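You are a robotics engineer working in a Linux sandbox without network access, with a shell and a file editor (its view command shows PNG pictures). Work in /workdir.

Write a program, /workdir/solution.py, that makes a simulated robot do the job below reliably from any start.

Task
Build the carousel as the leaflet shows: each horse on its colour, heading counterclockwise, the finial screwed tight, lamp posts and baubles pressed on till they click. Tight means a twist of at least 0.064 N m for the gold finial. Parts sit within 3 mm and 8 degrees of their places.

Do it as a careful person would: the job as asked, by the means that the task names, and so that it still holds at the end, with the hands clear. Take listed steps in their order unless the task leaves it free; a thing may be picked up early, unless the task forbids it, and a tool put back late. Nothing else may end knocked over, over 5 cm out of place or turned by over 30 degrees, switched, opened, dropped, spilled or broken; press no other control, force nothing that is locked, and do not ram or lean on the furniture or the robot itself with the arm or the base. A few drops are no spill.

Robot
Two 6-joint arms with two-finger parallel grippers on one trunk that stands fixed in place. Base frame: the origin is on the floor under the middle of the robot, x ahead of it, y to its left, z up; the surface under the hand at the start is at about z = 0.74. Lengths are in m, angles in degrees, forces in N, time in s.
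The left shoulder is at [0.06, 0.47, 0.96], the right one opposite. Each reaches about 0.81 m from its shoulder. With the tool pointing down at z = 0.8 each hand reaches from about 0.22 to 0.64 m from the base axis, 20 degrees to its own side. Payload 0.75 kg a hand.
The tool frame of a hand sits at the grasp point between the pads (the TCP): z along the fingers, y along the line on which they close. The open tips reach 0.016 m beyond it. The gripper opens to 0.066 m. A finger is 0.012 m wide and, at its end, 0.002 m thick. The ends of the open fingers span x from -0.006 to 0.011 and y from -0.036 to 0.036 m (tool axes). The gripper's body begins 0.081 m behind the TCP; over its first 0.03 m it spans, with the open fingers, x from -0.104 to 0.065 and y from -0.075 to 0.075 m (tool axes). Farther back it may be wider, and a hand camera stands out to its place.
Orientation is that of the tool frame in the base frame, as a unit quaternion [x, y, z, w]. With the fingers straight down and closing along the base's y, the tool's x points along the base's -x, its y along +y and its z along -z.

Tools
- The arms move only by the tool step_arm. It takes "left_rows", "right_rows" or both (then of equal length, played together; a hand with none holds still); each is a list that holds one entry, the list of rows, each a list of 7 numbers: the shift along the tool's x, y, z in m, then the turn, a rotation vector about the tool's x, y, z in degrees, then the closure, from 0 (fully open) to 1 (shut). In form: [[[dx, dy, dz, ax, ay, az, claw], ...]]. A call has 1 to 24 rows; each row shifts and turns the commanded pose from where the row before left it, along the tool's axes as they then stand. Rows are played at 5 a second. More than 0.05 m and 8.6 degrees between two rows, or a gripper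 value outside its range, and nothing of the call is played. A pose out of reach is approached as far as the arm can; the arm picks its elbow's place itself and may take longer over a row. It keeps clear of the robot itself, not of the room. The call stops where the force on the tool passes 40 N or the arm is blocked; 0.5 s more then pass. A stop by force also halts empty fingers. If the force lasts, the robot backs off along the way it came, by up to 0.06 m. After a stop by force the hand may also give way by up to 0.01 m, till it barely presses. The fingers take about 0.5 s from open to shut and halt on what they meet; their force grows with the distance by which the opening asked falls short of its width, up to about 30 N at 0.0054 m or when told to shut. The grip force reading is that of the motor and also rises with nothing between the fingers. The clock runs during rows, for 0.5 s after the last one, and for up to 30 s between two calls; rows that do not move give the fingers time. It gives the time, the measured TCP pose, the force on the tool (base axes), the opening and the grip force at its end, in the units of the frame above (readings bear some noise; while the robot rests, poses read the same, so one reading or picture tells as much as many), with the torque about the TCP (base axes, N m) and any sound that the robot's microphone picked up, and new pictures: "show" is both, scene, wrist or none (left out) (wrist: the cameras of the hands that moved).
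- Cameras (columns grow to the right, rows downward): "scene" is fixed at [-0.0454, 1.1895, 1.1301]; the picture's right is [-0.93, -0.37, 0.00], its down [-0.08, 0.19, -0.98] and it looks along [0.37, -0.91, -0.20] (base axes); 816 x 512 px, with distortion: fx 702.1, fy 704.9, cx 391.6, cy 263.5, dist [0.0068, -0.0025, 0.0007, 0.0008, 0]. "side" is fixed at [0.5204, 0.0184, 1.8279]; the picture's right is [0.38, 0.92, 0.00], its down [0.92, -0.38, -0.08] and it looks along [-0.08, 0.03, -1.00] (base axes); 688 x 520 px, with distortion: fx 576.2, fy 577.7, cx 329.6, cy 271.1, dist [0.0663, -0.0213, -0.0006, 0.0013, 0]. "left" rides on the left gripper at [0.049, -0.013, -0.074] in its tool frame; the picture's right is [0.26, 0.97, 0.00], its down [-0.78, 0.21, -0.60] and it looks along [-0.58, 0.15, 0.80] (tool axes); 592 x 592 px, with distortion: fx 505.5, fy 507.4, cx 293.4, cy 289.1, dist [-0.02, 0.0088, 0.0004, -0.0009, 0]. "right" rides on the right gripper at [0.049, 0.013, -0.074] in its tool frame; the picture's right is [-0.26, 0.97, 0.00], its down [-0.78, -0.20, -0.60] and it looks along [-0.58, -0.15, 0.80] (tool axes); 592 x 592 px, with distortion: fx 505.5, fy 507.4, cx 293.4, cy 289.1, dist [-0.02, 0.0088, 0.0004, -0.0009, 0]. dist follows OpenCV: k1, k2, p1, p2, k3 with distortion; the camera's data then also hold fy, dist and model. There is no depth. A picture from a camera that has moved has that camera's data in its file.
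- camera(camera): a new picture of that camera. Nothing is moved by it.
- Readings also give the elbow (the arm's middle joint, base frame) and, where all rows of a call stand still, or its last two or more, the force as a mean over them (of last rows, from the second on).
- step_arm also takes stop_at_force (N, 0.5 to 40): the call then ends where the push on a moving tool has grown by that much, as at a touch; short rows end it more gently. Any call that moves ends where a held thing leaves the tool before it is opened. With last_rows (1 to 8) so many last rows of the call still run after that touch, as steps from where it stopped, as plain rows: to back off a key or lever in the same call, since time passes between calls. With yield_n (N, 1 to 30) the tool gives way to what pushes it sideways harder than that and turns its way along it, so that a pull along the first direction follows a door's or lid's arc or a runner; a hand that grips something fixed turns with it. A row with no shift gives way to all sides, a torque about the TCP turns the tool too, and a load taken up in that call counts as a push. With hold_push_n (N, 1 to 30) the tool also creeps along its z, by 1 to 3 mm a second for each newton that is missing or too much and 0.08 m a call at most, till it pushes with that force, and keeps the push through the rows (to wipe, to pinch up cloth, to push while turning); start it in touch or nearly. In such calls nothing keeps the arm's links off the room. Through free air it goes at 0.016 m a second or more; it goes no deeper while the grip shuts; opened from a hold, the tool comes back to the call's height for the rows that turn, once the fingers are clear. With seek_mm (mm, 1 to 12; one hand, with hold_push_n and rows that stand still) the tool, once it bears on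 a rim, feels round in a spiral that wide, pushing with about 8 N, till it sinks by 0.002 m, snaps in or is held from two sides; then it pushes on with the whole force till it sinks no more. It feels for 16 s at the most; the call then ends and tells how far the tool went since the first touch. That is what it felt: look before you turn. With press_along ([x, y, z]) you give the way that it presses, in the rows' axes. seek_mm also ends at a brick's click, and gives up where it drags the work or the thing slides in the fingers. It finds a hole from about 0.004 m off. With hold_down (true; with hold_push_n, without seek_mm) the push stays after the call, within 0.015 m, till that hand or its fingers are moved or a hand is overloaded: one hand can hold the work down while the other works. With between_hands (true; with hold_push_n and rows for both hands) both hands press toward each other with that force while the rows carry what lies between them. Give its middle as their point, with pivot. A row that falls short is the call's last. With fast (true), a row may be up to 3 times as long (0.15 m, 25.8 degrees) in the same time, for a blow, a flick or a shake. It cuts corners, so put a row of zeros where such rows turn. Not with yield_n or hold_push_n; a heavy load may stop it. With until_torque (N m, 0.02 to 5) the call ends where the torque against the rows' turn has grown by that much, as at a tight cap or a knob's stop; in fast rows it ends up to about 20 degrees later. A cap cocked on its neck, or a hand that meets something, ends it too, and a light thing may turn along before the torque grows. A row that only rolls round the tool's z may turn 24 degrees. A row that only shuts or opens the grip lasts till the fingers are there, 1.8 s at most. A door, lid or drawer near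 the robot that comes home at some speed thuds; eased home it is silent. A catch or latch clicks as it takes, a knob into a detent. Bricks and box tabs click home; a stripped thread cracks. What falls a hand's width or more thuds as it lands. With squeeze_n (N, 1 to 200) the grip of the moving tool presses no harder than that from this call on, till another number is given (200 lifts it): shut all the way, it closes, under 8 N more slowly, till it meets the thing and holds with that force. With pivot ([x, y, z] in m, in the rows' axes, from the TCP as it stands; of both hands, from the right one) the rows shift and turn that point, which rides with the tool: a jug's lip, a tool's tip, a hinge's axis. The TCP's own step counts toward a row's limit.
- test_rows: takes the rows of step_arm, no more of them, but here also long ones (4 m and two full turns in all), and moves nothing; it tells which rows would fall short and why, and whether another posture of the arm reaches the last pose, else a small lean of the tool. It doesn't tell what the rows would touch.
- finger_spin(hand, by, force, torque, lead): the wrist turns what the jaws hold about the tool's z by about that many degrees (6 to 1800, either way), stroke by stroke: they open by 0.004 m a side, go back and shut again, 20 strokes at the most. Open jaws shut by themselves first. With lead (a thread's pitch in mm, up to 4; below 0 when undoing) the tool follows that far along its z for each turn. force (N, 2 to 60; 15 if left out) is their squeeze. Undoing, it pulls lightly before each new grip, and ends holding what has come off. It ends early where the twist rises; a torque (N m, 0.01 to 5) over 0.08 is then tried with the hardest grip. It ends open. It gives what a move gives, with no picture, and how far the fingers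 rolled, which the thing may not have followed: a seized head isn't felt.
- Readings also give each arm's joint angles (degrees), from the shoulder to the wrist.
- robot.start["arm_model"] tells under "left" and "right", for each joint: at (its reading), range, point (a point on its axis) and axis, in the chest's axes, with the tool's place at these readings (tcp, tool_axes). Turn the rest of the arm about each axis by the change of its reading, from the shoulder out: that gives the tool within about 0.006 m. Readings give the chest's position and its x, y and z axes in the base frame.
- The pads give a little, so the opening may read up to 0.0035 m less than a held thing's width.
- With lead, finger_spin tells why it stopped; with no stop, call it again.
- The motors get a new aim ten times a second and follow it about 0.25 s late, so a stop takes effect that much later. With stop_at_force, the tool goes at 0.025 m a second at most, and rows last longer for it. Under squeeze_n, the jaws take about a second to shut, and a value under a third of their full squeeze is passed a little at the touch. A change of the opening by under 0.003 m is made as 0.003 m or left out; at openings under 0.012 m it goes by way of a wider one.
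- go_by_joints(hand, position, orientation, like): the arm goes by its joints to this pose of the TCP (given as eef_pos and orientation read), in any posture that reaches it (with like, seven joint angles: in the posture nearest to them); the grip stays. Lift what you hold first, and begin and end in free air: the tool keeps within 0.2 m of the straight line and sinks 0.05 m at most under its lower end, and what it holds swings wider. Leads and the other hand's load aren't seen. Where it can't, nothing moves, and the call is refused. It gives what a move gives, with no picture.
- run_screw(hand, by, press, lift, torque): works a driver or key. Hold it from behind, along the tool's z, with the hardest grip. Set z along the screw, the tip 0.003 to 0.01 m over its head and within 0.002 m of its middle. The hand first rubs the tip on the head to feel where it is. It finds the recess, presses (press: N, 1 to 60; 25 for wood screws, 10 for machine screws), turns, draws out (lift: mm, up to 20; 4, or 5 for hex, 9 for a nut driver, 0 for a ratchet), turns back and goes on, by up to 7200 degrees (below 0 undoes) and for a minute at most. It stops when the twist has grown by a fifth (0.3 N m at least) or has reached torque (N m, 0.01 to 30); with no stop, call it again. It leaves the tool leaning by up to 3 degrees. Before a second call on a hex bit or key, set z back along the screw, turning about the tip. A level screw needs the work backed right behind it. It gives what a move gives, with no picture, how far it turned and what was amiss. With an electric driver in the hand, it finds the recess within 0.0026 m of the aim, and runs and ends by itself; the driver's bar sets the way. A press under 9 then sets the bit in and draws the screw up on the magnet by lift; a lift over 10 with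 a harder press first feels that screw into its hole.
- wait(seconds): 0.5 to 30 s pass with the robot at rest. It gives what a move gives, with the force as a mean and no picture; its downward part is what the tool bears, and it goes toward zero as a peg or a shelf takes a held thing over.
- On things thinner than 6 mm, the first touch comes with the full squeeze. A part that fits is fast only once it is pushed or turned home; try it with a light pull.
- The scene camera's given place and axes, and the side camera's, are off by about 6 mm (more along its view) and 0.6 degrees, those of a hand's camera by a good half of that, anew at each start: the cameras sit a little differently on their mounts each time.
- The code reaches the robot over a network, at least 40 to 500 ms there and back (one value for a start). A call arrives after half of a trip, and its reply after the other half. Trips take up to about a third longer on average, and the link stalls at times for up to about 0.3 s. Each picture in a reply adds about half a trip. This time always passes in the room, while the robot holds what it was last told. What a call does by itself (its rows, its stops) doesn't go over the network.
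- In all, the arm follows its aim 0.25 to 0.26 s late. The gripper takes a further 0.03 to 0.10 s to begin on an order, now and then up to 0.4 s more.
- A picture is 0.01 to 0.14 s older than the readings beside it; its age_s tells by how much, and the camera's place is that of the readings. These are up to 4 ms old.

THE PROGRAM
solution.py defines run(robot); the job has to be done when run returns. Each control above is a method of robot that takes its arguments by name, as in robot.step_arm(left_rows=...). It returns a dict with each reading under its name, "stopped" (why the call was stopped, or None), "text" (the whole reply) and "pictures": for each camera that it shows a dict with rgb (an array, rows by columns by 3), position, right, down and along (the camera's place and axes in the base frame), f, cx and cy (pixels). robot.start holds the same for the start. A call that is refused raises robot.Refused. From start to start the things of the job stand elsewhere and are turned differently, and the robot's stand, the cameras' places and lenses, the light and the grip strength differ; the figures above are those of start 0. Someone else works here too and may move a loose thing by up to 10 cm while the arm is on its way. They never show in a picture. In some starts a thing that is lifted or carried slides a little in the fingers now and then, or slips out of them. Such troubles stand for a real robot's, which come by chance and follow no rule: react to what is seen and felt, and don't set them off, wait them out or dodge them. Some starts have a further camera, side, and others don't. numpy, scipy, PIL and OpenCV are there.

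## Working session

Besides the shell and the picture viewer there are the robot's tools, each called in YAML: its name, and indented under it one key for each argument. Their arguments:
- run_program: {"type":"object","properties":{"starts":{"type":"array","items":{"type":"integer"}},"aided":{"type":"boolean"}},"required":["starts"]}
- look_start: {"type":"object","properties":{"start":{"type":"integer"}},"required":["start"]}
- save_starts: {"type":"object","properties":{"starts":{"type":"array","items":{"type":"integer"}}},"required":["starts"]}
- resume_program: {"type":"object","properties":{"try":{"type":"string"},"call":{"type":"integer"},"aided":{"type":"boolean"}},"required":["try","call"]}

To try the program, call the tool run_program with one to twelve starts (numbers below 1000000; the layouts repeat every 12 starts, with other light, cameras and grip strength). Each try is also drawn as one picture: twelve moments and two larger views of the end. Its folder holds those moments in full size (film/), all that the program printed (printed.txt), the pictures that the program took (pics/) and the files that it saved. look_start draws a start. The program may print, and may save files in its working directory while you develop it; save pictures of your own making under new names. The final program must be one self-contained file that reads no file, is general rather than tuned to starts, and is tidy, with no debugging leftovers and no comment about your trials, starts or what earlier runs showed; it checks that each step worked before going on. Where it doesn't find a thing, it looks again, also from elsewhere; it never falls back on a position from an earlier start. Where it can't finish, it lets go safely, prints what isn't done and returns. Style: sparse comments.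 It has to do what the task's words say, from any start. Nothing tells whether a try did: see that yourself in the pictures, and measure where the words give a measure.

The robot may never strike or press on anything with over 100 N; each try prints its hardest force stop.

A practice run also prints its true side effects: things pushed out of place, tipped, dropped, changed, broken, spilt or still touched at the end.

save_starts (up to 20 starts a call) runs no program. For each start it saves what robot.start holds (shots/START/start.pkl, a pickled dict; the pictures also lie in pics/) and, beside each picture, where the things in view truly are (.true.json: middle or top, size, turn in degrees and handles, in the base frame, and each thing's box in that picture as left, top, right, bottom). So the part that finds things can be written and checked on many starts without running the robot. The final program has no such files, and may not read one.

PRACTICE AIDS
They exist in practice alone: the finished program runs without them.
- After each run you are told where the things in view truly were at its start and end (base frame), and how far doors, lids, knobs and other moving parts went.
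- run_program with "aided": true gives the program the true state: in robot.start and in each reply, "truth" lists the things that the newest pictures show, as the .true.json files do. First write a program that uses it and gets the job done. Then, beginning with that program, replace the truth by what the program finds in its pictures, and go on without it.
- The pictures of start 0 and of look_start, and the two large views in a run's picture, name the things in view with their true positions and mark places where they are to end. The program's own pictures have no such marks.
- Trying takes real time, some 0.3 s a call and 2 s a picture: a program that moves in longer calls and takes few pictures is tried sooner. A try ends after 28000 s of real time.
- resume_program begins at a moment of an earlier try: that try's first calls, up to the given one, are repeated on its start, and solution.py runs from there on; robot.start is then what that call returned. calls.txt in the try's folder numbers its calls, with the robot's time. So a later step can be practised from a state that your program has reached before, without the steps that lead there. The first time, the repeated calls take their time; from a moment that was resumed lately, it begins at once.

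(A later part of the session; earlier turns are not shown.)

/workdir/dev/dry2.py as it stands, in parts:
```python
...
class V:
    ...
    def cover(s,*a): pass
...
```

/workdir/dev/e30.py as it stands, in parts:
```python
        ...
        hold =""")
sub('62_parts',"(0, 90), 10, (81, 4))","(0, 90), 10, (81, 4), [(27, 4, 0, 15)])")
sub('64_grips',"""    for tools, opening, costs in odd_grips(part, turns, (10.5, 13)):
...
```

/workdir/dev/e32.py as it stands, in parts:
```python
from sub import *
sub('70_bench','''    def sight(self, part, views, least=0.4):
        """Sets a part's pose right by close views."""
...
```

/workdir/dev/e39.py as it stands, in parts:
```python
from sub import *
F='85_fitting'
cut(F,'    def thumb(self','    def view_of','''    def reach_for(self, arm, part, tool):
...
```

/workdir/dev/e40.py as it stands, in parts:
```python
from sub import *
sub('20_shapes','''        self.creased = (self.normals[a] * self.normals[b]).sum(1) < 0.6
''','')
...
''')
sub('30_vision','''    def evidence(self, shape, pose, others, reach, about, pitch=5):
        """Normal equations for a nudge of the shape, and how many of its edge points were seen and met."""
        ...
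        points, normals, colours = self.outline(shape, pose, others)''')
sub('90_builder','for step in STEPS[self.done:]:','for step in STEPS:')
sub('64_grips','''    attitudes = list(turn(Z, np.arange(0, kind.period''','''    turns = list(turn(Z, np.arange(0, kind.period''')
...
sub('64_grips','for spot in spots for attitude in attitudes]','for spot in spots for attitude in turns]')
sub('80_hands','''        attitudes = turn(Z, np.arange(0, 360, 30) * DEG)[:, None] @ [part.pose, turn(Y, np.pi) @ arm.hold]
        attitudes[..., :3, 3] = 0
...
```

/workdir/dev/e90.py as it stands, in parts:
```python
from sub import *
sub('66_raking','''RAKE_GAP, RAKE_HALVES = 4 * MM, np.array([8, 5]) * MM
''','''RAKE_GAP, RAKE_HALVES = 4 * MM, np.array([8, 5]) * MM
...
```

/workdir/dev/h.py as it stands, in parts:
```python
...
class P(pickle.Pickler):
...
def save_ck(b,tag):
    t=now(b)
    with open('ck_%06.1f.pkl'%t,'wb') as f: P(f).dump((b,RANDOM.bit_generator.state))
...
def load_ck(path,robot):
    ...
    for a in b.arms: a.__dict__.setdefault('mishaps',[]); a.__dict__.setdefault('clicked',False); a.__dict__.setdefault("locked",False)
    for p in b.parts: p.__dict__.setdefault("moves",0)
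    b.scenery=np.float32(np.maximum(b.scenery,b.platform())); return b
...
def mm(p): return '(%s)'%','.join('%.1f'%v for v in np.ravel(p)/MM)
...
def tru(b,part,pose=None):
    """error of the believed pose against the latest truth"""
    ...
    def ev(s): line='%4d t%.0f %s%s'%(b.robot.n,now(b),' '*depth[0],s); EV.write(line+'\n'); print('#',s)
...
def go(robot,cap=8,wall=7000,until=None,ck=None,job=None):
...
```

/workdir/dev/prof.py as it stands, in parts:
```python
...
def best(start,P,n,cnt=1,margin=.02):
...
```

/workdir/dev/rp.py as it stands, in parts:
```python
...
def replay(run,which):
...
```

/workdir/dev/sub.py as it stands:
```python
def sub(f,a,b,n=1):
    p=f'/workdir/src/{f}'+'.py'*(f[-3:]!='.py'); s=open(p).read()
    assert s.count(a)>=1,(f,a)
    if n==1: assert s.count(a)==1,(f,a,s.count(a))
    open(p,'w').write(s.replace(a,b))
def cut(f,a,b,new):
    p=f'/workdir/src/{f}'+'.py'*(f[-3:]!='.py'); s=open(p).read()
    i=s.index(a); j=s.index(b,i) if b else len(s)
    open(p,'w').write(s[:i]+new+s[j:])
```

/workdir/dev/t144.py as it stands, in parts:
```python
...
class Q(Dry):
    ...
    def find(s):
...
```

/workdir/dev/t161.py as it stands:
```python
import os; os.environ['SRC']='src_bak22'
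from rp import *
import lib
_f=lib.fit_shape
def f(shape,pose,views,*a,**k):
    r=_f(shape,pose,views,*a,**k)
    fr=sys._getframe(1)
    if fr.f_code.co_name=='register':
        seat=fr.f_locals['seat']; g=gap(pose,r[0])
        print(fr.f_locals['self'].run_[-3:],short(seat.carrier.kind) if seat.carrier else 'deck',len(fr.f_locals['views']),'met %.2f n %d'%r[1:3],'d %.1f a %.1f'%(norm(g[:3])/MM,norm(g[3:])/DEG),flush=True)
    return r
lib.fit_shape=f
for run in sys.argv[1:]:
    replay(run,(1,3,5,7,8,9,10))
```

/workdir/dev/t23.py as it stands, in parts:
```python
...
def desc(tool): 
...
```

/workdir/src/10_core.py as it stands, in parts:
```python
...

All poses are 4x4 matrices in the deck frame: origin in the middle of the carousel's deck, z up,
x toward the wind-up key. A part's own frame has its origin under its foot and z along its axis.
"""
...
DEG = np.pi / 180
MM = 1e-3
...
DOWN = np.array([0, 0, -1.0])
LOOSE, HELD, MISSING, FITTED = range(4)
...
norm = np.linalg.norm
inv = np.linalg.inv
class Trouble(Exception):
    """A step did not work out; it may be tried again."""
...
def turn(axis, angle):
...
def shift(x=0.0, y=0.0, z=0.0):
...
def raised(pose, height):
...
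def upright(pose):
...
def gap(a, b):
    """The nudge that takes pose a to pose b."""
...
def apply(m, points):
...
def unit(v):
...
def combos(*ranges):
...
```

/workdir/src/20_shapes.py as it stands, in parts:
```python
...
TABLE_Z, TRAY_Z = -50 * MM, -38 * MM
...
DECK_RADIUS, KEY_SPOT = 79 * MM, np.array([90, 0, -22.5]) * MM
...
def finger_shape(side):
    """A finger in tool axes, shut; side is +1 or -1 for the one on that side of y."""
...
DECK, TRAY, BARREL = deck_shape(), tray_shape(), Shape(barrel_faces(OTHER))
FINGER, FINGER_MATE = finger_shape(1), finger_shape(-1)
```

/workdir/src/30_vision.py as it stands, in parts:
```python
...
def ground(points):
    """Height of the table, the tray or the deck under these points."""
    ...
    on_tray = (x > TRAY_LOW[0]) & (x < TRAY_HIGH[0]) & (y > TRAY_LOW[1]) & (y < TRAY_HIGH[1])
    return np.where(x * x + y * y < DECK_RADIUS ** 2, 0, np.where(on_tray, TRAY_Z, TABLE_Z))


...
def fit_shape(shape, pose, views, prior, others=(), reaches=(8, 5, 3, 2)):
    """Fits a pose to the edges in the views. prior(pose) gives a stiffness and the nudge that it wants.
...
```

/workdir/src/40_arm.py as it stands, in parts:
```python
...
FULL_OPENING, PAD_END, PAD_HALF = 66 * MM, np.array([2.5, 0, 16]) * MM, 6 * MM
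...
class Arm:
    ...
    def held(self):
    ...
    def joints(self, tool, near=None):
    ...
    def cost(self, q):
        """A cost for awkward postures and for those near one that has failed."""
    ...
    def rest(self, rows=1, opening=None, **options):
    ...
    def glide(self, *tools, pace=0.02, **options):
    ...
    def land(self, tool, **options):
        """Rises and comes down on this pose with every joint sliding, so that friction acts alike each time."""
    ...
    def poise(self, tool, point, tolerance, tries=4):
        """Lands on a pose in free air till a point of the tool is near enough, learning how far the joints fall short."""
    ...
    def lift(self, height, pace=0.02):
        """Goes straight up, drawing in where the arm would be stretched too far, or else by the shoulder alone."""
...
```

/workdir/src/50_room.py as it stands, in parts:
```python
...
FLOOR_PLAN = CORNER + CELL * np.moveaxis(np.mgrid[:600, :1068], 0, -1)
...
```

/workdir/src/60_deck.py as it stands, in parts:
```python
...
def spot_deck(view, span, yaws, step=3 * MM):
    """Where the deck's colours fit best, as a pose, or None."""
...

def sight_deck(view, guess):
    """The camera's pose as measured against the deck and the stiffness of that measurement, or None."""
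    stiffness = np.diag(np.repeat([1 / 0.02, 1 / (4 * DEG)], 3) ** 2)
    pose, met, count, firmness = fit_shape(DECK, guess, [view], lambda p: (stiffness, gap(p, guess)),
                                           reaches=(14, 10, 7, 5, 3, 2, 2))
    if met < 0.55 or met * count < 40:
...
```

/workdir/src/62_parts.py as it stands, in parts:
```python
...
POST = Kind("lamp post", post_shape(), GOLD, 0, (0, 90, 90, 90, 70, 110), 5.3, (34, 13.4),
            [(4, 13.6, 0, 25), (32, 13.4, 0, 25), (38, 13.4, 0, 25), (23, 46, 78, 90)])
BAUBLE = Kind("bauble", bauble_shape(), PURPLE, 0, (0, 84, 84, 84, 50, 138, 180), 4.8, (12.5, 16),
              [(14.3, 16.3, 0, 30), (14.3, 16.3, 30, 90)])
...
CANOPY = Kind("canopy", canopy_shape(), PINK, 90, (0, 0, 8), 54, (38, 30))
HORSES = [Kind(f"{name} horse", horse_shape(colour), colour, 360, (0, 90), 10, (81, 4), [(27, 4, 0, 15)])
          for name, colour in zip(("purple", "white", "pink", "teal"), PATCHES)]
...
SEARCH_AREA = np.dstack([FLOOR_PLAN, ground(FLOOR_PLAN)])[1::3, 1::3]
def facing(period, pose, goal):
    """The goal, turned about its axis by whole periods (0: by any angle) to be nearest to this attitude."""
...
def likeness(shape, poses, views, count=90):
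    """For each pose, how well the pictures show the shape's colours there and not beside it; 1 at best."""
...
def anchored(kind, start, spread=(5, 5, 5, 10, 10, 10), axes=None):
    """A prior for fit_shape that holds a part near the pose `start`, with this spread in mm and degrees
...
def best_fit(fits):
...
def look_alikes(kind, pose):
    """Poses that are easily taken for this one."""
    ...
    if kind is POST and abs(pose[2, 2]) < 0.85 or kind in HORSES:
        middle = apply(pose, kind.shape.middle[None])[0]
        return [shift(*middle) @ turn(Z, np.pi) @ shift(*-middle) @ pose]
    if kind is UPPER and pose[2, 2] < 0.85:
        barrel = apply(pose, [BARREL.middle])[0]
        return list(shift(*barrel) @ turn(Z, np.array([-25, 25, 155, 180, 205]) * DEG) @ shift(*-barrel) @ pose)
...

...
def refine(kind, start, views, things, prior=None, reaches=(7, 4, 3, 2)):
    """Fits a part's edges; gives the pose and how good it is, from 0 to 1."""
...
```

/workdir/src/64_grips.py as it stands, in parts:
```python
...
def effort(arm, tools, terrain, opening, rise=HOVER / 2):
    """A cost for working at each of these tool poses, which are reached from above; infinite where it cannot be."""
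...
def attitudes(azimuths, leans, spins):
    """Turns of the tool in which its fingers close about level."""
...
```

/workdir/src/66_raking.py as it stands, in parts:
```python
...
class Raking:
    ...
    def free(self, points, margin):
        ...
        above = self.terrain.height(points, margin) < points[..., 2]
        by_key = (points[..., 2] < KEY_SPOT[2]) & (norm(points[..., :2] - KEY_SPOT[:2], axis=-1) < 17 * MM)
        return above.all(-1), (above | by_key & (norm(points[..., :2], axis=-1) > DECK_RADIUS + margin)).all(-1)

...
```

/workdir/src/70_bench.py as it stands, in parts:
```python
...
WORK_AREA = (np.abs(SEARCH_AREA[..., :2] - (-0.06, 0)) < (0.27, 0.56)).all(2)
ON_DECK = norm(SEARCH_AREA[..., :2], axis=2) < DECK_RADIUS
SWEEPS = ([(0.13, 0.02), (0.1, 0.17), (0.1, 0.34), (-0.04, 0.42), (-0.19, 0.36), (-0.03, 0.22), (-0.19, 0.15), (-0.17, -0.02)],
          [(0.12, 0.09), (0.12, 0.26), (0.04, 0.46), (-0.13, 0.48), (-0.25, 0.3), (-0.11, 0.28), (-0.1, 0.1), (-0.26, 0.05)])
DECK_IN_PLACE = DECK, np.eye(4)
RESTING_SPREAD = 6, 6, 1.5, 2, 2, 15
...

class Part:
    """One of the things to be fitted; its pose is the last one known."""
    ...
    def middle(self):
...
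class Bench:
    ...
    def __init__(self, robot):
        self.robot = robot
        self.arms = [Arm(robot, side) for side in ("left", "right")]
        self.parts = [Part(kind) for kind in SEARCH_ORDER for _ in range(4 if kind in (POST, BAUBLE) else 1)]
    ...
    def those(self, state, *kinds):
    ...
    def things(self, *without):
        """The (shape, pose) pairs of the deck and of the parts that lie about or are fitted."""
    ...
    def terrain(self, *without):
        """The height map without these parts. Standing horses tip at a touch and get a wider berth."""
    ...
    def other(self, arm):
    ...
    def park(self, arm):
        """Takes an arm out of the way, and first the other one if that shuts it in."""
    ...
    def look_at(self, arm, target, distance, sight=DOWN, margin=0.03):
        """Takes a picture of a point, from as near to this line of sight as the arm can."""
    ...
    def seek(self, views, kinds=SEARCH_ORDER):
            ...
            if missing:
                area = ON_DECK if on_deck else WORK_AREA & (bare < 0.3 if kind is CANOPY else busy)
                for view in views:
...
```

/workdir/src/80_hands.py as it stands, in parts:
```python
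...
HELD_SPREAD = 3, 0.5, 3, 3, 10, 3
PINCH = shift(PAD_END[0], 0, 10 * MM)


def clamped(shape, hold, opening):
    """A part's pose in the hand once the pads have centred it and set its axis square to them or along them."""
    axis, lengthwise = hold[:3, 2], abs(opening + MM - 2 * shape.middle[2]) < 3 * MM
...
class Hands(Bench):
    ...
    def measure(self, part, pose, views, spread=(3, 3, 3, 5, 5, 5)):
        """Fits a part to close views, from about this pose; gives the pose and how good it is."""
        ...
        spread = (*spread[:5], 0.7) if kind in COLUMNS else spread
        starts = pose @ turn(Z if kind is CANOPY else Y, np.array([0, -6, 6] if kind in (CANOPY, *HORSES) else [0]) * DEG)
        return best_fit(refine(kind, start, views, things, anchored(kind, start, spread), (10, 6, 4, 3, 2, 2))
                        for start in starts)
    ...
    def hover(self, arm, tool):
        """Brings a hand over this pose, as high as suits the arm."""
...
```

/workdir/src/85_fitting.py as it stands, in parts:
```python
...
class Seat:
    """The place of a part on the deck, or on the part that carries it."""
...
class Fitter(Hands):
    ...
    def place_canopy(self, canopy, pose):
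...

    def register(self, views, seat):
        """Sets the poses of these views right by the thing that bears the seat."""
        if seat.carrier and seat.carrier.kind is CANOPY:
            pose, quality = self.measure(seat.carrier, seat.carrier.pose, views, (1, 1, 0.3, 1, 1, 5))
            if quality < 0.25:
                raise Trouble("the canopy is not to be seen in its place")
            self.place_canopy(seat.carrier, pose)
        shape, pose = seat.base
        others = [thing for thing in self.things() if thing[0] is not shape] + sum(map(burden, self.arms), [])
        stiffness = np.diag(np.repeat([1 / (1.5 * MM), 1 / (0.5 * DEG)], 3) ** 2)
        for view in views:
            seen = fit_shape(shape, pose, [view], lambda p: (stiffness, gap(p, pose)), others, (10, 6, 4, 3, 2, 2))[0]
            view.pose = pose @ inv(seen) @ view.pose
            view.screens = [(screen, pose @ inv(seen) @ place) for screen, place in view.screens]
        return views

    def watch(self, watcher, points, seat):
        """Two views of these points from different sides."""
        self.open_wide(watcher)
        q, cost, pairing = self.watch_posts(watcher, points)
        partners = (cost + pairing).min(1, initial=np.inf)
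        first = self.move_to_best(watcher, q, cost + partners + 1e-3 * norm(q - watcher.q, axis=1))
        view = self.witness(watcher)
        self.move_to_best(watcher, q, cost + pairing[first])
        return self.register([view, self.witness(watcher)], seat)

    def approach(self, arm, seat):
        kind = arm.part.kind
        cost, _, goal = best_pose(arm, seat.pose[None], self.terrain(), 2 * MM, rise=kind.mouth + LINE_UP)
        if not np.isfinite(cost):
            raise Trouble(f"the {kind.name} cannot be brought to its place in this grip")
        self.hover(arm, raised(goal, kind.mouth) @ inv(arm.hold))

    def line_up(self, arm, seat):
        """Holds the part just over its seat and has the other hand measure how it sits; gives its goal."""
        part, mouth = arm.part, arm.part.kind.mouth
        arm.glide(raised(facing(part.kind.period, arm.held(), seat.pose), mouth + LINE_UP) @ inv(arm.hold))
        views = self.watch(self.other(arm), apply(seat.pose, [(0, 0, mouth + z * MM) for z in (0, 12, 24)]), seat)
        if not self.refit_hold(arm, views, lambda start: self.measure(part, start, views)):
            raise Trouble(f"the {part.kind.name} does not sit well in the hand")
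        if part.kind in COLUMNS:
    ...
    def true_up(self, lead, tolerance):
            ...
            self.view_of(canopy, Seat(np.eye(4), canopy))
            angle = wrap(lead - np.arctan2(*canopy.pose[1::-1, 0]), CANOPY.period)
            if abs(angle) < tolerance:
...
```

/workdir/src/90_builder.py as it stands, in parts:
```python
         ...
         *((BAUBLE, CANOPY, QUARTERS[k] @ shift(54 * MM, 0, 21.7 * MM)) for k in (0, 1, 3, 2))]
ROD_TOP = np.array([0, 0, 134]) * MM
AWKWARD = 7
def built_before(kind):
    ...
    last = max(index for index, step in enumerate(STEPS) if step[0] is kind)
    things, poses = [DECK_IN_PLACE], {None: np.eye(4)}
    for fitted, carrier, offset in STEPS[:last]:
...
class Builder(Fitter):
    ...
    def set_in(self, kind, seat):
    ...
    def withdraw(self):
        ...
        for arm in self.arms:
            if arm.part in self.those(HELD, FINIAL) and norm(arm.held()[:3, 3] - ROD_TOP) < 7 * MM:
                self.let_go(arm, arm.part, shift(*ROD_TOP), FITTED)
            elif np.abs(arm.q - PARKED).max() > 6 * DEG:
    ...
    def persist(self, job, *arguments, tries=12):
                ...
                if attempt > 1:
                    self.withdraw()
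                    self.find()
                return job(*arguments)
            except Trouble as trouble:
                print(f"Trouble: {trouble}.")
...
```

```bash
cd /workdir/dev && pkill -f t161.py; cat > t162.py <<'E'
import os; os.environ['SRC']='src_bak22'
from rp import *
import lib
_m=Builder.measure
def m(s,part,pose,views,*a):
    r=_m(s,part,pose,views,*a)
    if sys._getframe(1).f_code.co_name=='register':
        o=[_m(s,part,shift(x*MM,y*MM)@pose@turn(Z,t*DEG),views,*a)[1] for x,y,t in((-38,-29,33),(15,20,10))] if len(views)==2 else []
        print(s.run_[-3:],len(views),'q %.2f'%r[1],np.round(o,2),flush=True)
    return r
Builder.measure=m
for run in sys.argv[1:]:
    replay(run,(12,14,15))
E
(OMP_NUM_THREADS=1 timeout 150 python3 t162.py 045_start23{0,1,2,3,4,5} > /tmp/c.txt 2>&1 &) ; (OMP_NUM_THREADS=1 timeout 150 python3 t162.py 045_start239 045_start23{6,7,8} 045_start24{0,1} > /tmp/d.txt 2>&1 &)
python3 - <<'E'
from sub import *
sub('10_core','''All poses are 4x4 matrices in the deck frame: origin in the middle of the carousel's deck, z up,
x toward the wind-up key. A part's own frame has its origin under its foot and z along its axis.''',
'''All poses are 4x4 matrices in the frame of the carousel's deck as it stands at first: origin in its middle, z up,
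x toward the wind-up key. A part's own frame has its origin under its foot and z along its axis.''')
sub('20_shapes','FINGER, FINGER_MATE = finger_shape(1), finger_shape(-1)','''FINGER, FINGER_MATE = finger_shape(1), finger_shape(-1)
# The deck stands loose on its tray; set_deck keeps this up to date.
DECK_POSE = np.eye(4)''')
sub('30_vision','''    return np.where(x * x + y * y < DECK_RADIUS ** 2, 0, np.where(on_tray, TRAY_Z, TABLE_Z))''',
'''    on_deck = (x - DECK_POSE[0, 3]) ** 2 + (y - DECK_POSE[1, 3]) ** 2 < DECK_RADIUS ** 2
    return np.where(on_deck, 0, np.where(on_tray, TRAY_Z, TABLE_Z))''')
sub('60_deck','def sight_deck(view, guess):','def sight_deck(view, guess, others=()):')
sub('60_deck','''lambda p: (stiffness, gap(p, guess)),
''','''lambda p: (stiffness, gap(p, guess)), others,
''')
sub('62_parts','''        middle = apply(pose, kind.shape.middle[None])[0]
        return [shift(*middle) @ turn(Z, np.pi) @ shift(*-middle) @ pose]
''','''        middle = apply(pose, kind.shape.middle[None])[0]
        turned = shift(*middle) @ turn(Z, np.pi) @ shift(*-middle) @ pose
        return [turned, pose @ turn(Z, np.pi)] if kind in HORSES and abs(pose[2, 1]) > 0.5 else [turned]
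''')
sub('66_raking','''        by_key = (points[..., 2] < KEY_SPOT[2]) & (norm(points[..., :2] - KEY_SPOT[:2], axis=-1) < 17 * MM)
        return above.all(-1), (above | by_key & (norm(points[..., :2], axis=-1) > DECK_RADIUS + margin)).all(-1)''',
'''        key, middle = apply(DECK_POSE, [KEY_SPOT, (0, 0, 0)])[:, :2]
        by_key = (points[..., 2] < KEY_SPOT[2]) & (norm(points[..., :2] - key, axis=-1) < 17 * MM)
        return above.all(-1), (above | by_key & (norm(points[..., :2] - middle, axis=-1) > DECK_RADIUS + margin)).all(-1)''')
sub('70_bench','ON_DECK = norm(SEARCH_AREA[..., :2], axis=2) < DECK_RADIUS\n','')
sub('70_bench','DECK_IN_PLACE = DECK, np.eye(4)','DECK_IN_PLACE = DECK, DECK_POSE')
sub('70_bench','area = ON_DECK if on_deck else','area = SEARCH_AREA[..., 2] == 0 if on_deck else')
sub('70_bench','''class Part:''','''def set_deck(pose):
    DECK_POSE[:] = pose
    SEARCH_AREA[..., 2] = ground(SEARCH_AREA)


class Part:''')
sub('70_bench','''        self.robot = robot
        self.arms = [Arm''','''        set_deck(np.eye(4))
        self.robot, self.deck_lost = robot, False
        self.arms = [Arm''')
sub('80_hands','''        starts = pose @ turn(Z if kind is CANOPY else Y, np.array([0, -6, 6] if kind in (CANOPY, *HORSES) else [0]) * DEG)
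''','''        starts = pose @ (CANOPY_TURNS if kind is CANOPY else HORSE_TURNS if kind in HORSES else np.eye(4)[None])
''')
sub('80_hands','''PINCH = shift(PAD_END[0], 0, 10 * MM)
''','''PINCH = shift(PAD_END[0], 0, 10 * MM)
# The canopy may have swivelled; a horse may lean or face the other way.
CANOPY_TURNS = turn(Z, np.array([0, -6, 6]) * DEG)
HORSE_TURNS = np.r_[turn(Y, np.array([0, -6, 6]) * DEG), [turn(Z, np.pi)]]
''')
cut('85_fitting','    def register(self, views, seat):','    def watch(self','''    def register(self, views, seat):
        """Sets the poses of these views right by the thing that bears the seat."""
        if seat.carrier and seat.carrier.kind is CANOPY:
            pose, quality = self.measure(seat.carrier, seat.carrier.pose, views, (1, 1, 0.3, 1, 1, 5))
            self.expect_carousel(quality > 0.25)
            self.place_canopy(seat.carrier, pose)
        shape, pose = seat.base
        others = [thing for thing in self.things() if thing[0] is not shape] + sum(map(burden, self.arms), [])
        stiffness = np.diag(np.repeat([1 / (1.5 * MM), 1 / (0.5 * DEG)], 3) ** 2)
        fits = [fit_shape(shape, pose, [view], lambda p: (stiffness, gap(p, pose)), others, (10, 6, 4, 3, 2, 2))
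                for view in views]
        self.expect_carousel(sum((met - 0.35) * count for _, met, count, _ in fits) > -10)
        for view, (seen, *_) in zip(views, fits):
            view.pose = pose @ inv(seen) @ view.pose
            view.screens = [(screen, pose @ inv(seen) @ place) for screen, place in view.screens]
        return views

    def expect_carousel(self, seen):
        if not seen:
            self.deck_lost = True
            raise Trouble("the carousel is not to be seen in its place")

    def spot_carousel(self, view):
        """The deck's pose by a view from above of the deck itself or of the canopy over it, or None."""
        fitted, canopies = self.those(FITTED), self.those(FITTED, CANOPY)
        if not canopies:
            guess = spot_deck(view, 0.2, np.arange(0, 360, 8) * DEG)
            sighting = guess is not None and sight_deck(view, guess, [(p.shape, guess @ inv(DECK_POSE) @ p.pose) for p in fitted])
            return view.pose @ inv(sighting[0]) if sighting else None
        view.cover([])
        x, y, yaw = combos(*[range(-120, 121, 8)] * 2, range(-20, 25, 5))
        poses = shift(x * MM, y * MM) @ canopies[0].pose @ turn(Z, yaw * DEG)
        guess = poses[likeness(CANOPY.shape, poses, [view], 200).argmax()]
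        pose, quality = best_fit(refine(CANOPY, start, [view], [], anchored(CANOPY, start, RESTING_SPREAD), (14, 10, 7, 4, 3, 2))
                                 for start in (guess, *look_alikes(CANOPY, guess)))
        return facing(CANOPY.period, canopies[0].pose, pose) @ inv(canopies[0].pose) @ DECK_POSE if quality > 0.45 else None

    def follow_deck(self):
        """Looks for the carousel from above; if it has been shifted, all that is fitted has gone along."""
        for arm, lean in itertools.product(self.arms, (0, 0.4)):
            pose = self.spot_carousel(self.look_at(arm, DECK_POSE[:3, 3], 0.34, unit(DOWN + (lean, 0, 0)), 0.07))
            if pose is not None:
                break
        else:
            raise Trouble("the carousel is not to be found")
        self.deck_lost, pose = False, raised(upright(pose), -pose[2, 3])
        if (norm(gap(DECK_POSE, pose).reshape(2, 3), axis=1) > (4 * MM, 4 * DEG)).any():
            for part in self.those(FITTED):
                part.pose = pose @ inv(DECK_POSE) @ part.pose
            fixtures = np.where(self.scenery > ground(FLOOR_PLAN) + MM, self.scenery, TABLE_Z)
            set_deck(pose)
            self.scenery = np.float32(np.maximum(fixtures, ground(FLOOR_PLAN)))

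''')
sub('85_fitting','np.arctan2(*canopy.pose[1::-1, 0])','np.arctan2(*(inv(DECK_POSE) @ canopy.pose)[1::-1, 0])')
sub('90_builder','ROD_TOP = np.array([0, 0, 134]) * MM','ROD_TOP = shift(z=134 * MM)')
sub('90_builder','{None: np.eye(4)}','{None: DECK_POSE}')
sub('90_builder','norm(arm.held()[:3, 3] - ROD_TOP) < 7 * MM','norm((arm.held() - DECK_POSE @ ROD_TOP)[:3, 3]) < 7 * MM')
sub('90_builder','shift(*ROD_TOP), FITTED','DECK_POSE @ ROD_TOP, FITTED')
sub('90_builder','''                    self.withdraw()
                    self.find()''','''                    self.withdraw()
                    if self.deck_lost:
                        self.follow_deck()
                    self.find()''')
E
sleep 75; cat /tmp/c.txt /tmp/d.txt | sort -k4 -n | awk '{printf "%s; ",$0}'
```

```text
234 1 q 0.53 []; 230 1 q 0.54 []; 240 1 q 0.54 []; 231 1 q 0.55 []; 231 2 q 0.55 [0.14 0.16]; 240 1 q 0.55 []; 234 1 q 0.57 []; 238 1 q 0.57 []; 233 2 q 0.58 [0.09 0.12]; 234 2 q 0.58 [0.09 0.12]; 239 1 q 0.58 []; 230 1 q 0.59 []; 232 1 q 0.59 []; 232 2 q 0.59 [0.09 0.13]; 238 2 q 0.59 [0.11 0.15]; 232 1 q 0.60 []; 233 1 q 0.60 []; 237 1 q 0.60 []; 237 2 q 0.60 [0.12 0.14]; 232 1 q 0.61 []; 232 2 q 0.61 [0.11 0.12]; 234 2 q 0.61 [0.12 0.12]; 234 2 q 0.61 [0.12 0.14]; 239 2 q 0.61 [0.12 0.12]; 240 2 q 0.61 [0.1  0.14]; 240 2 q 0.61 [0.1  0.14]; 241 1 q 0.61 []; 238 1 q 0.62 []; 238 2 q 0.62 [0.12 0.15]; 240 1 q 0.62 []; 230 2 q 0.63 [0.11 0.12]; 231 1 q 0.63 []; 234 2 q 0.63 [0.1 0.1]; 234 2 q 0.63 [0.12 0.15]; 237 1 q 0.63 []; 237 2 q 0.63 [0.12 0.1 ]; 239 2 q 0.63 [0.11 0.1 ]; 230 2 q 0.64 [0.14 0.15]; 231 2 q 0.64 [0.1  0.15]; 232 2 q 0.64 [0.13 0.12]; 234 2 q 0.64 [0.1  0.14]; 239 1 q 0.64 []; 241 1 q 0.64 []; 241 2 q 0.64 [0.1  0.19]; 236 1 q 0.65 []; 240 2 q 0.65 [0.15 0.14]; 241 2 q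 0.65 [0.11 0.1 ]; 233 1 q 0.66 []; 233 2 q 0.66 [0.12 0.11]; 234 1 q 0.66 []; 236 1 q 0.66 []; 236 2 q 0.67 [0.11 0.11]; 239 1 q 0.67 []; 241 1 q 0.67 []; 231 1 q 0.68 []; 236 2 q 0.68 [0.13 0.1 ]; 237 1 q 0.68 []; 230 2 q 0.69 [0.12 0.12]; 235 2 q 0.69 [0.1  0.13]; 238 1 q 0.69 []; 241 1 q 0.69 []; 233 2 q 0.70 [0.12 0.09]; 241 2 q 0.70 [0.11 0.12]; 231 2 q 0.71 [0.13 0.1 ]; 236 1 q 0.71 []; 238 2 q 0.71 [0.13 0.13]; 233 2 q 0.72 [0.12 0.12]; 235 1 q 0.73 []; 237 2 q 0.73 [0.11 0.11]; 241 2 q 0.73 [0.13 0.12]; 236 2 q 0.74 [0.13 0.12]; 239 2 q 0.74 [0.08 0.14]; 233 1 q 0.76 []; 230 1 q 0.77 []; 
```

```bash
cd /workdir/dev && pkill -f t162.py; python3 - <<'E'
from sub import *
cut('85_fitting','    def spot_carousel(self, view):','    def watch(self','''    def spot_carousel(self, view):
        """The deck's pose by a view from above of the deck itself or of the canopy over it, or None."""
        if not self.those(FITTED, CANOPY):
            guess = spot_deck(view, 0.2, np.arange(0, 360, 8) * DEG)
            sighting = guess is not None and sight_deck(
                view, guess, [(part.shape, guess @ inv(DECK_POSE) @ part.pose) for part in self.those(FITTED)])
            return view.pose @ inv(sighting[0]) if sighting else None
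        view.cover([])
        before = self.those(FITTED, CANOPY)[0].pose
        x, y, yaw = combos(*[range(-120, 121, 8)] * 2, range(-20, 25, 5))
        poses = shift(x * MM, y * MM) @ before @ turn(Z, yaw * DEG)
        guess = poses[likeness(CANOPY.shape, poses, [view], 200).argmax()]
        pose, quality = best_fit(refine(CANOPY, start, [view], [], anchored(CANOPY, start, RESTING_SPREAD), (12, 7, 4, 3, 2))
                                 for start in (guess, *look_alikes(CANOPY, guess)))
        return facing(CANOPY.period, before, pose) @ inv(before) @ DECK_POSE if quality > 0.45 else None

    def follow_deck(self):
        """Looks for the carousel from above; if it has been shifted, all that is fitted has gone along."""
        self.deck_lost = False
        for lean, arm in itertools.product((0, 0.4), self.arms):
            pose = self.spot_carousel(self.look_at(arm, DECK_POSE[:3, 3], 0.34, unit(DOWN + (lean, 0, 0)), 0.07))
            if pose is not None:
                break
        else:
            raise Trouble("the carousel is not to be found")
        pose = raised(upright(pose), -pose[2, 3])
        if (norm(gap(DECK_POSE, pose).reshape(2, 3), axis=1) > (4 * MM, 4 * DEG)).any():
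            for part in self.those(FITTED):
                part.pose = pose @ inv(DECK_POSE) @ part.pose
            fixtures = np.where(self.scenery > ground(FLOOR_PLAN) + MM, self.scenery, TABLE_Z)
            set_deck(pose)
            self.scenery = np.float32(np.maximum(fixtures, ground(FLOOR_PLAN)))

''')
E
sed -i 's/    for p in b.parts: p.__dict__.setdefault("moves",0)/    for p in b.parts: p.__dict__.setdefault("moves",0)\n    b.__dict__.setdefault("deck_lost",False)\n    if hasattr(b,"deck_"): set_deck(b.deck_)/; s/^    t=now(b)$/    t=now(b); b.deck_=DECK_POSE.copy()/' h.py
cat > stub_x47.py <<'E'
import sys,os
sys.path.insert(0,'/workdir/dev')
from h import *
import lib
def shove(b,rng):
    T=b.terrain(); c=DECK_POSE[:3,3].copy(); best=(np.inf,)
    A=attitudes(range(0,360,20),(20,35,50,62),(0,90,180,270))
    for h in rng.permutation(np.arange(0,360,20)):
        R=turn(Z,h*DEG)[:3,:3]; d=R[:,0]; e=c+.038*d
        if not(-.027<e[0]<.012 and abs(e[1])<.05): continue
        if any(norm(apply(p.pose,p.shape.points[:200])[:,:2]-e[:2],axis=1).min()<.088 for p in b.those(LOOSE)): continue
        for off in rng.permutation([-22,22]):
            p0=c+R@turn(Z,off*DEG)[:3,:3]@(-.089,0,-.014); tools=shift(*p0)@A@shift(*-PAD_END)
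            for arm in b.arms:
                k=effort(arm,tools,T,0)+effort(arm,shift(*-.012*d)@tools,T,0)+arm.cost(arm.joints(shift(*.05*d)@tools,arm.joints(tools)))+(tools[:,:3,2]@d<.2)*9
                if k.min()<best[0]: best=k.min(),arm,tools[k.argmin()],d
        if best[0]<3: break
    if not best[0]<9: return lib.ev('X no shove')
    _,arm,tool,d=best; lib.ev('X shove %s %s cost %.1f %s'%(arm.side,np.round(d,2),best[0],desc(tool)))
    b.park(b.other(arm)); b.park(arm); arm.rest(3,0); t0=shift(*-.012*d)@tool; b.hover(arm,t0); arm.poise(raised(t0,6*MM),PAD_END,2*MM,2); arm.land(t0)
    arm.glide(shift(*.047*d)@tool,pace=.008); arm.glide(t0,pace=.015); arm.lift(.035); b.park(arm); arm.rest(3,FULL_OPENING)
def job(b,n=None):
    n=n or int(os.getcwd()[-3:]); rng=np.random.default_rng(n); C=type(b); _s=C.step; _f=C.follow_deck
    when,rev={254:([2,9,13],5),263:([6,11,14],None),259:([3,10,15],7),261:([5,8,12],None)}[n]; revs=[rev]
    def follow(s):
        _f(s); lib.ev('X followed %s yaw %.1f'%(mm(DECK_POSE[:2,3]),np.arctan2(*DECK_POSE[1::-1,0])/DEG)+''.join(tru(s,p).split(' tilt')[0] for p in s.those(FITTED,POST,BAUBLE)))
    C.follow_deck=follow
    def step(s,kind,carrier,offset):
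        if s.done in when:
            when.remove(s.done); shove(s,rng)
        if s.done in revs:
            revs.clear(); lib.ev('X reversed'); p=s.set_in(kind,Seat(offset@turn(Z,np.pi))); p.pose=p.pose@turn(Z,np.pi)
        return _s(s,kind,carrier,offset)
    C.step=step; b.build(); b.withdraw()
def run(robot):
    go(robot,cap=14,wall=1300,job=job)
E
cat dry2.py | head -70
```

```text
"""dry run of the planning on a kinematic mock, no vision"""
from x import *
from mock import Mock
import traceback
class M(Mock):
    def step_arm(s,show=None,**k):
        r=Mock.step_arm(s,None,**k); s.t=getattr(s,'t',0)+.8
        for h in ('left','right'):
            if h+'_rows' in k: s.t+=.2*len(k[h+'_rows'][0])
            if s.o[h]<1e-4: r[h+'_opening']=s.width
        return r
    def go_by_joints(s,**k):
        s.t=getattr(s,'t',0)+2.2; r=Mock.go_by_joints(s,**k)
        for h in ('left','right'):
            if s.o[h]<1e-4: r[h+'_opening']=s.width
        return r
class V:
    def __init__(s): s.screens=[]
    def cover(s,*a): pass
Arm.look=lambda arm:(arm.rest(),V())[1]
class Dry(Builder):
    def persist(s,job,*a,**k): return Builder.persist(s,job,*a,tries=3)
    n=0; log=''
    def say(s,t): s.log+=t+' '
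    def sight(s,p,v,*a): pass
    single_out=sight
    def feel_hold(s,a): pass
    def witness(s,w): return w.look()
    def register(s,v,seat): return v
    def measure(s,p,pose,v,spread=None):
        if p.kind is FINIAL and spread==(1.5,1.5,2,2,2,2): return raised(pose,-3*MM),.8
        return pose,.8
    def wind(s,arm,f,h,t): s.say('stroke%d'%((len(t)-1)*7.5))
    def square_up(s,c,pose,*a): return pose
    def survey(s): pass
    def find(s):
        for p in s.those(MISSING):
            spot=np.r_[p.middle[:2],ground(p.middle)]; s.look_at(s.nearer(spot),spot,.27); p.state=LOOSE
            if p.pose[2,2]<.95: p.pose=dropped(p.shape,(shift(*p.middle)@turn(Z,np.arctan2(p.pose[1,2],p.pose[0,2]))@turn(Y,p.kind.rests[1])@shift(*-p.shape.middle))[None])[0]
            s.say('->(%d,%d)'%tuple(p.middle[:2]/MM))
    def press(s,arm,*a): arm.clicked=not arm.part; s.say("P%d"%(np.arccos(-arm.tool()[2,2])/DEG)) if not arm.part else 0
    def grasp(s,arm,part,tool,opening):
        s.robot.width=.023 if part.kind is FINIAL else part.kind.width-MM
        s.say('%s:%s%d'%(''.join(w[:2] for w in part.kind.name.split()),arm.side[0],np.arccos(-tool[2,2])/DEG)); return Builder.grasp(s,arm,part,tool,opening)
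    def put_down(s,arm,pose,*a): s.say('?' if a else 'v' if pose[2,2]>.9 else '_'); Builder.put_down(s,arm,pose,*a)
    def rake(s,p): s.say('RAKE(%d,%d)'%tuple(p.middle[:2]/MM)); Builder.rake(s,p)
    def sink(s,arm,goal): s.say('=%d'%(np.arccos(-arm.tool()[2,2])/DEG)); return Builder.sink(s,arm,goal)
import lib
_init=Trouble.__init__
def ti(s,*a):
    _init(s,*a); print('   at',' '.join(f.name for f in traceback.extract_stack()[4:-1]))
Trouble.__init__=ti
lib.refine=lambda kind,start,*a,**k:(start,.8)
if __name__=='__main__':
  for s in map(int,sys.argv[1:]):
    r=M(s); r.start=pickle.load(open(f'/workdir/dev/known{s}.pkl','rb'))['start']; b=fill(Dry(r),s); t0=time.process_time()
    try: b.build(); b.withdraw()
    except Trouble as e: print('FAIL',e); pickle.dump([(p.pose,p.state) for p in b.parts],open(f'fail{s}.pkl','wb'))
    except Exception: traceback.print_exc()
    print(s,'done',b.done,'cpu %.0f sim %.0f calls %d'%(time.process_time()-t0,r.t,r.n),b.log,flush=True)
```

```bash
cd /workdir; ls; ls src; wc -l src/* solution.py
```

```text
__pycache__
build.py
dev
mont.py
pics
runs
shots
solution.py
solution_030.py
solution_040.py
solution_046.py
solution_bak22.py
src
src_bak10
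src_bak11
src_bak12
src_bak13
src_bak14
src_bak15
src_bak16
src_bak17
src_bak18
src_bak19
src_bak20
src_bak21
src_bak22
src_bak5
src_bak7
src_bak8
src_bak9
start0
v
10_core.py
20_shapes.py
30_vision.py
40_arm.py
50_room.py
60_deck.py
62_parts.py
64_grips.py
66_raking.py
70_bench.py
80_hands.py
85_fitting.py
90_builder.py
   111 src/10_core.py
   186 src/20_shapes.py
   254 src/30_vision.py
   309 src/40_arm.py
   186 src/50_room.py
    39 src/60_deck.py
   233 src/62_parts.py
   193 src/64_grips.py
   106 src/66_raking.py
   253 src/70_bench.py
   182 src/80_hands.py
   341 src/85_fitting.py
   236 src/90_builder.py
  2585 solution.py
  5214 total
```

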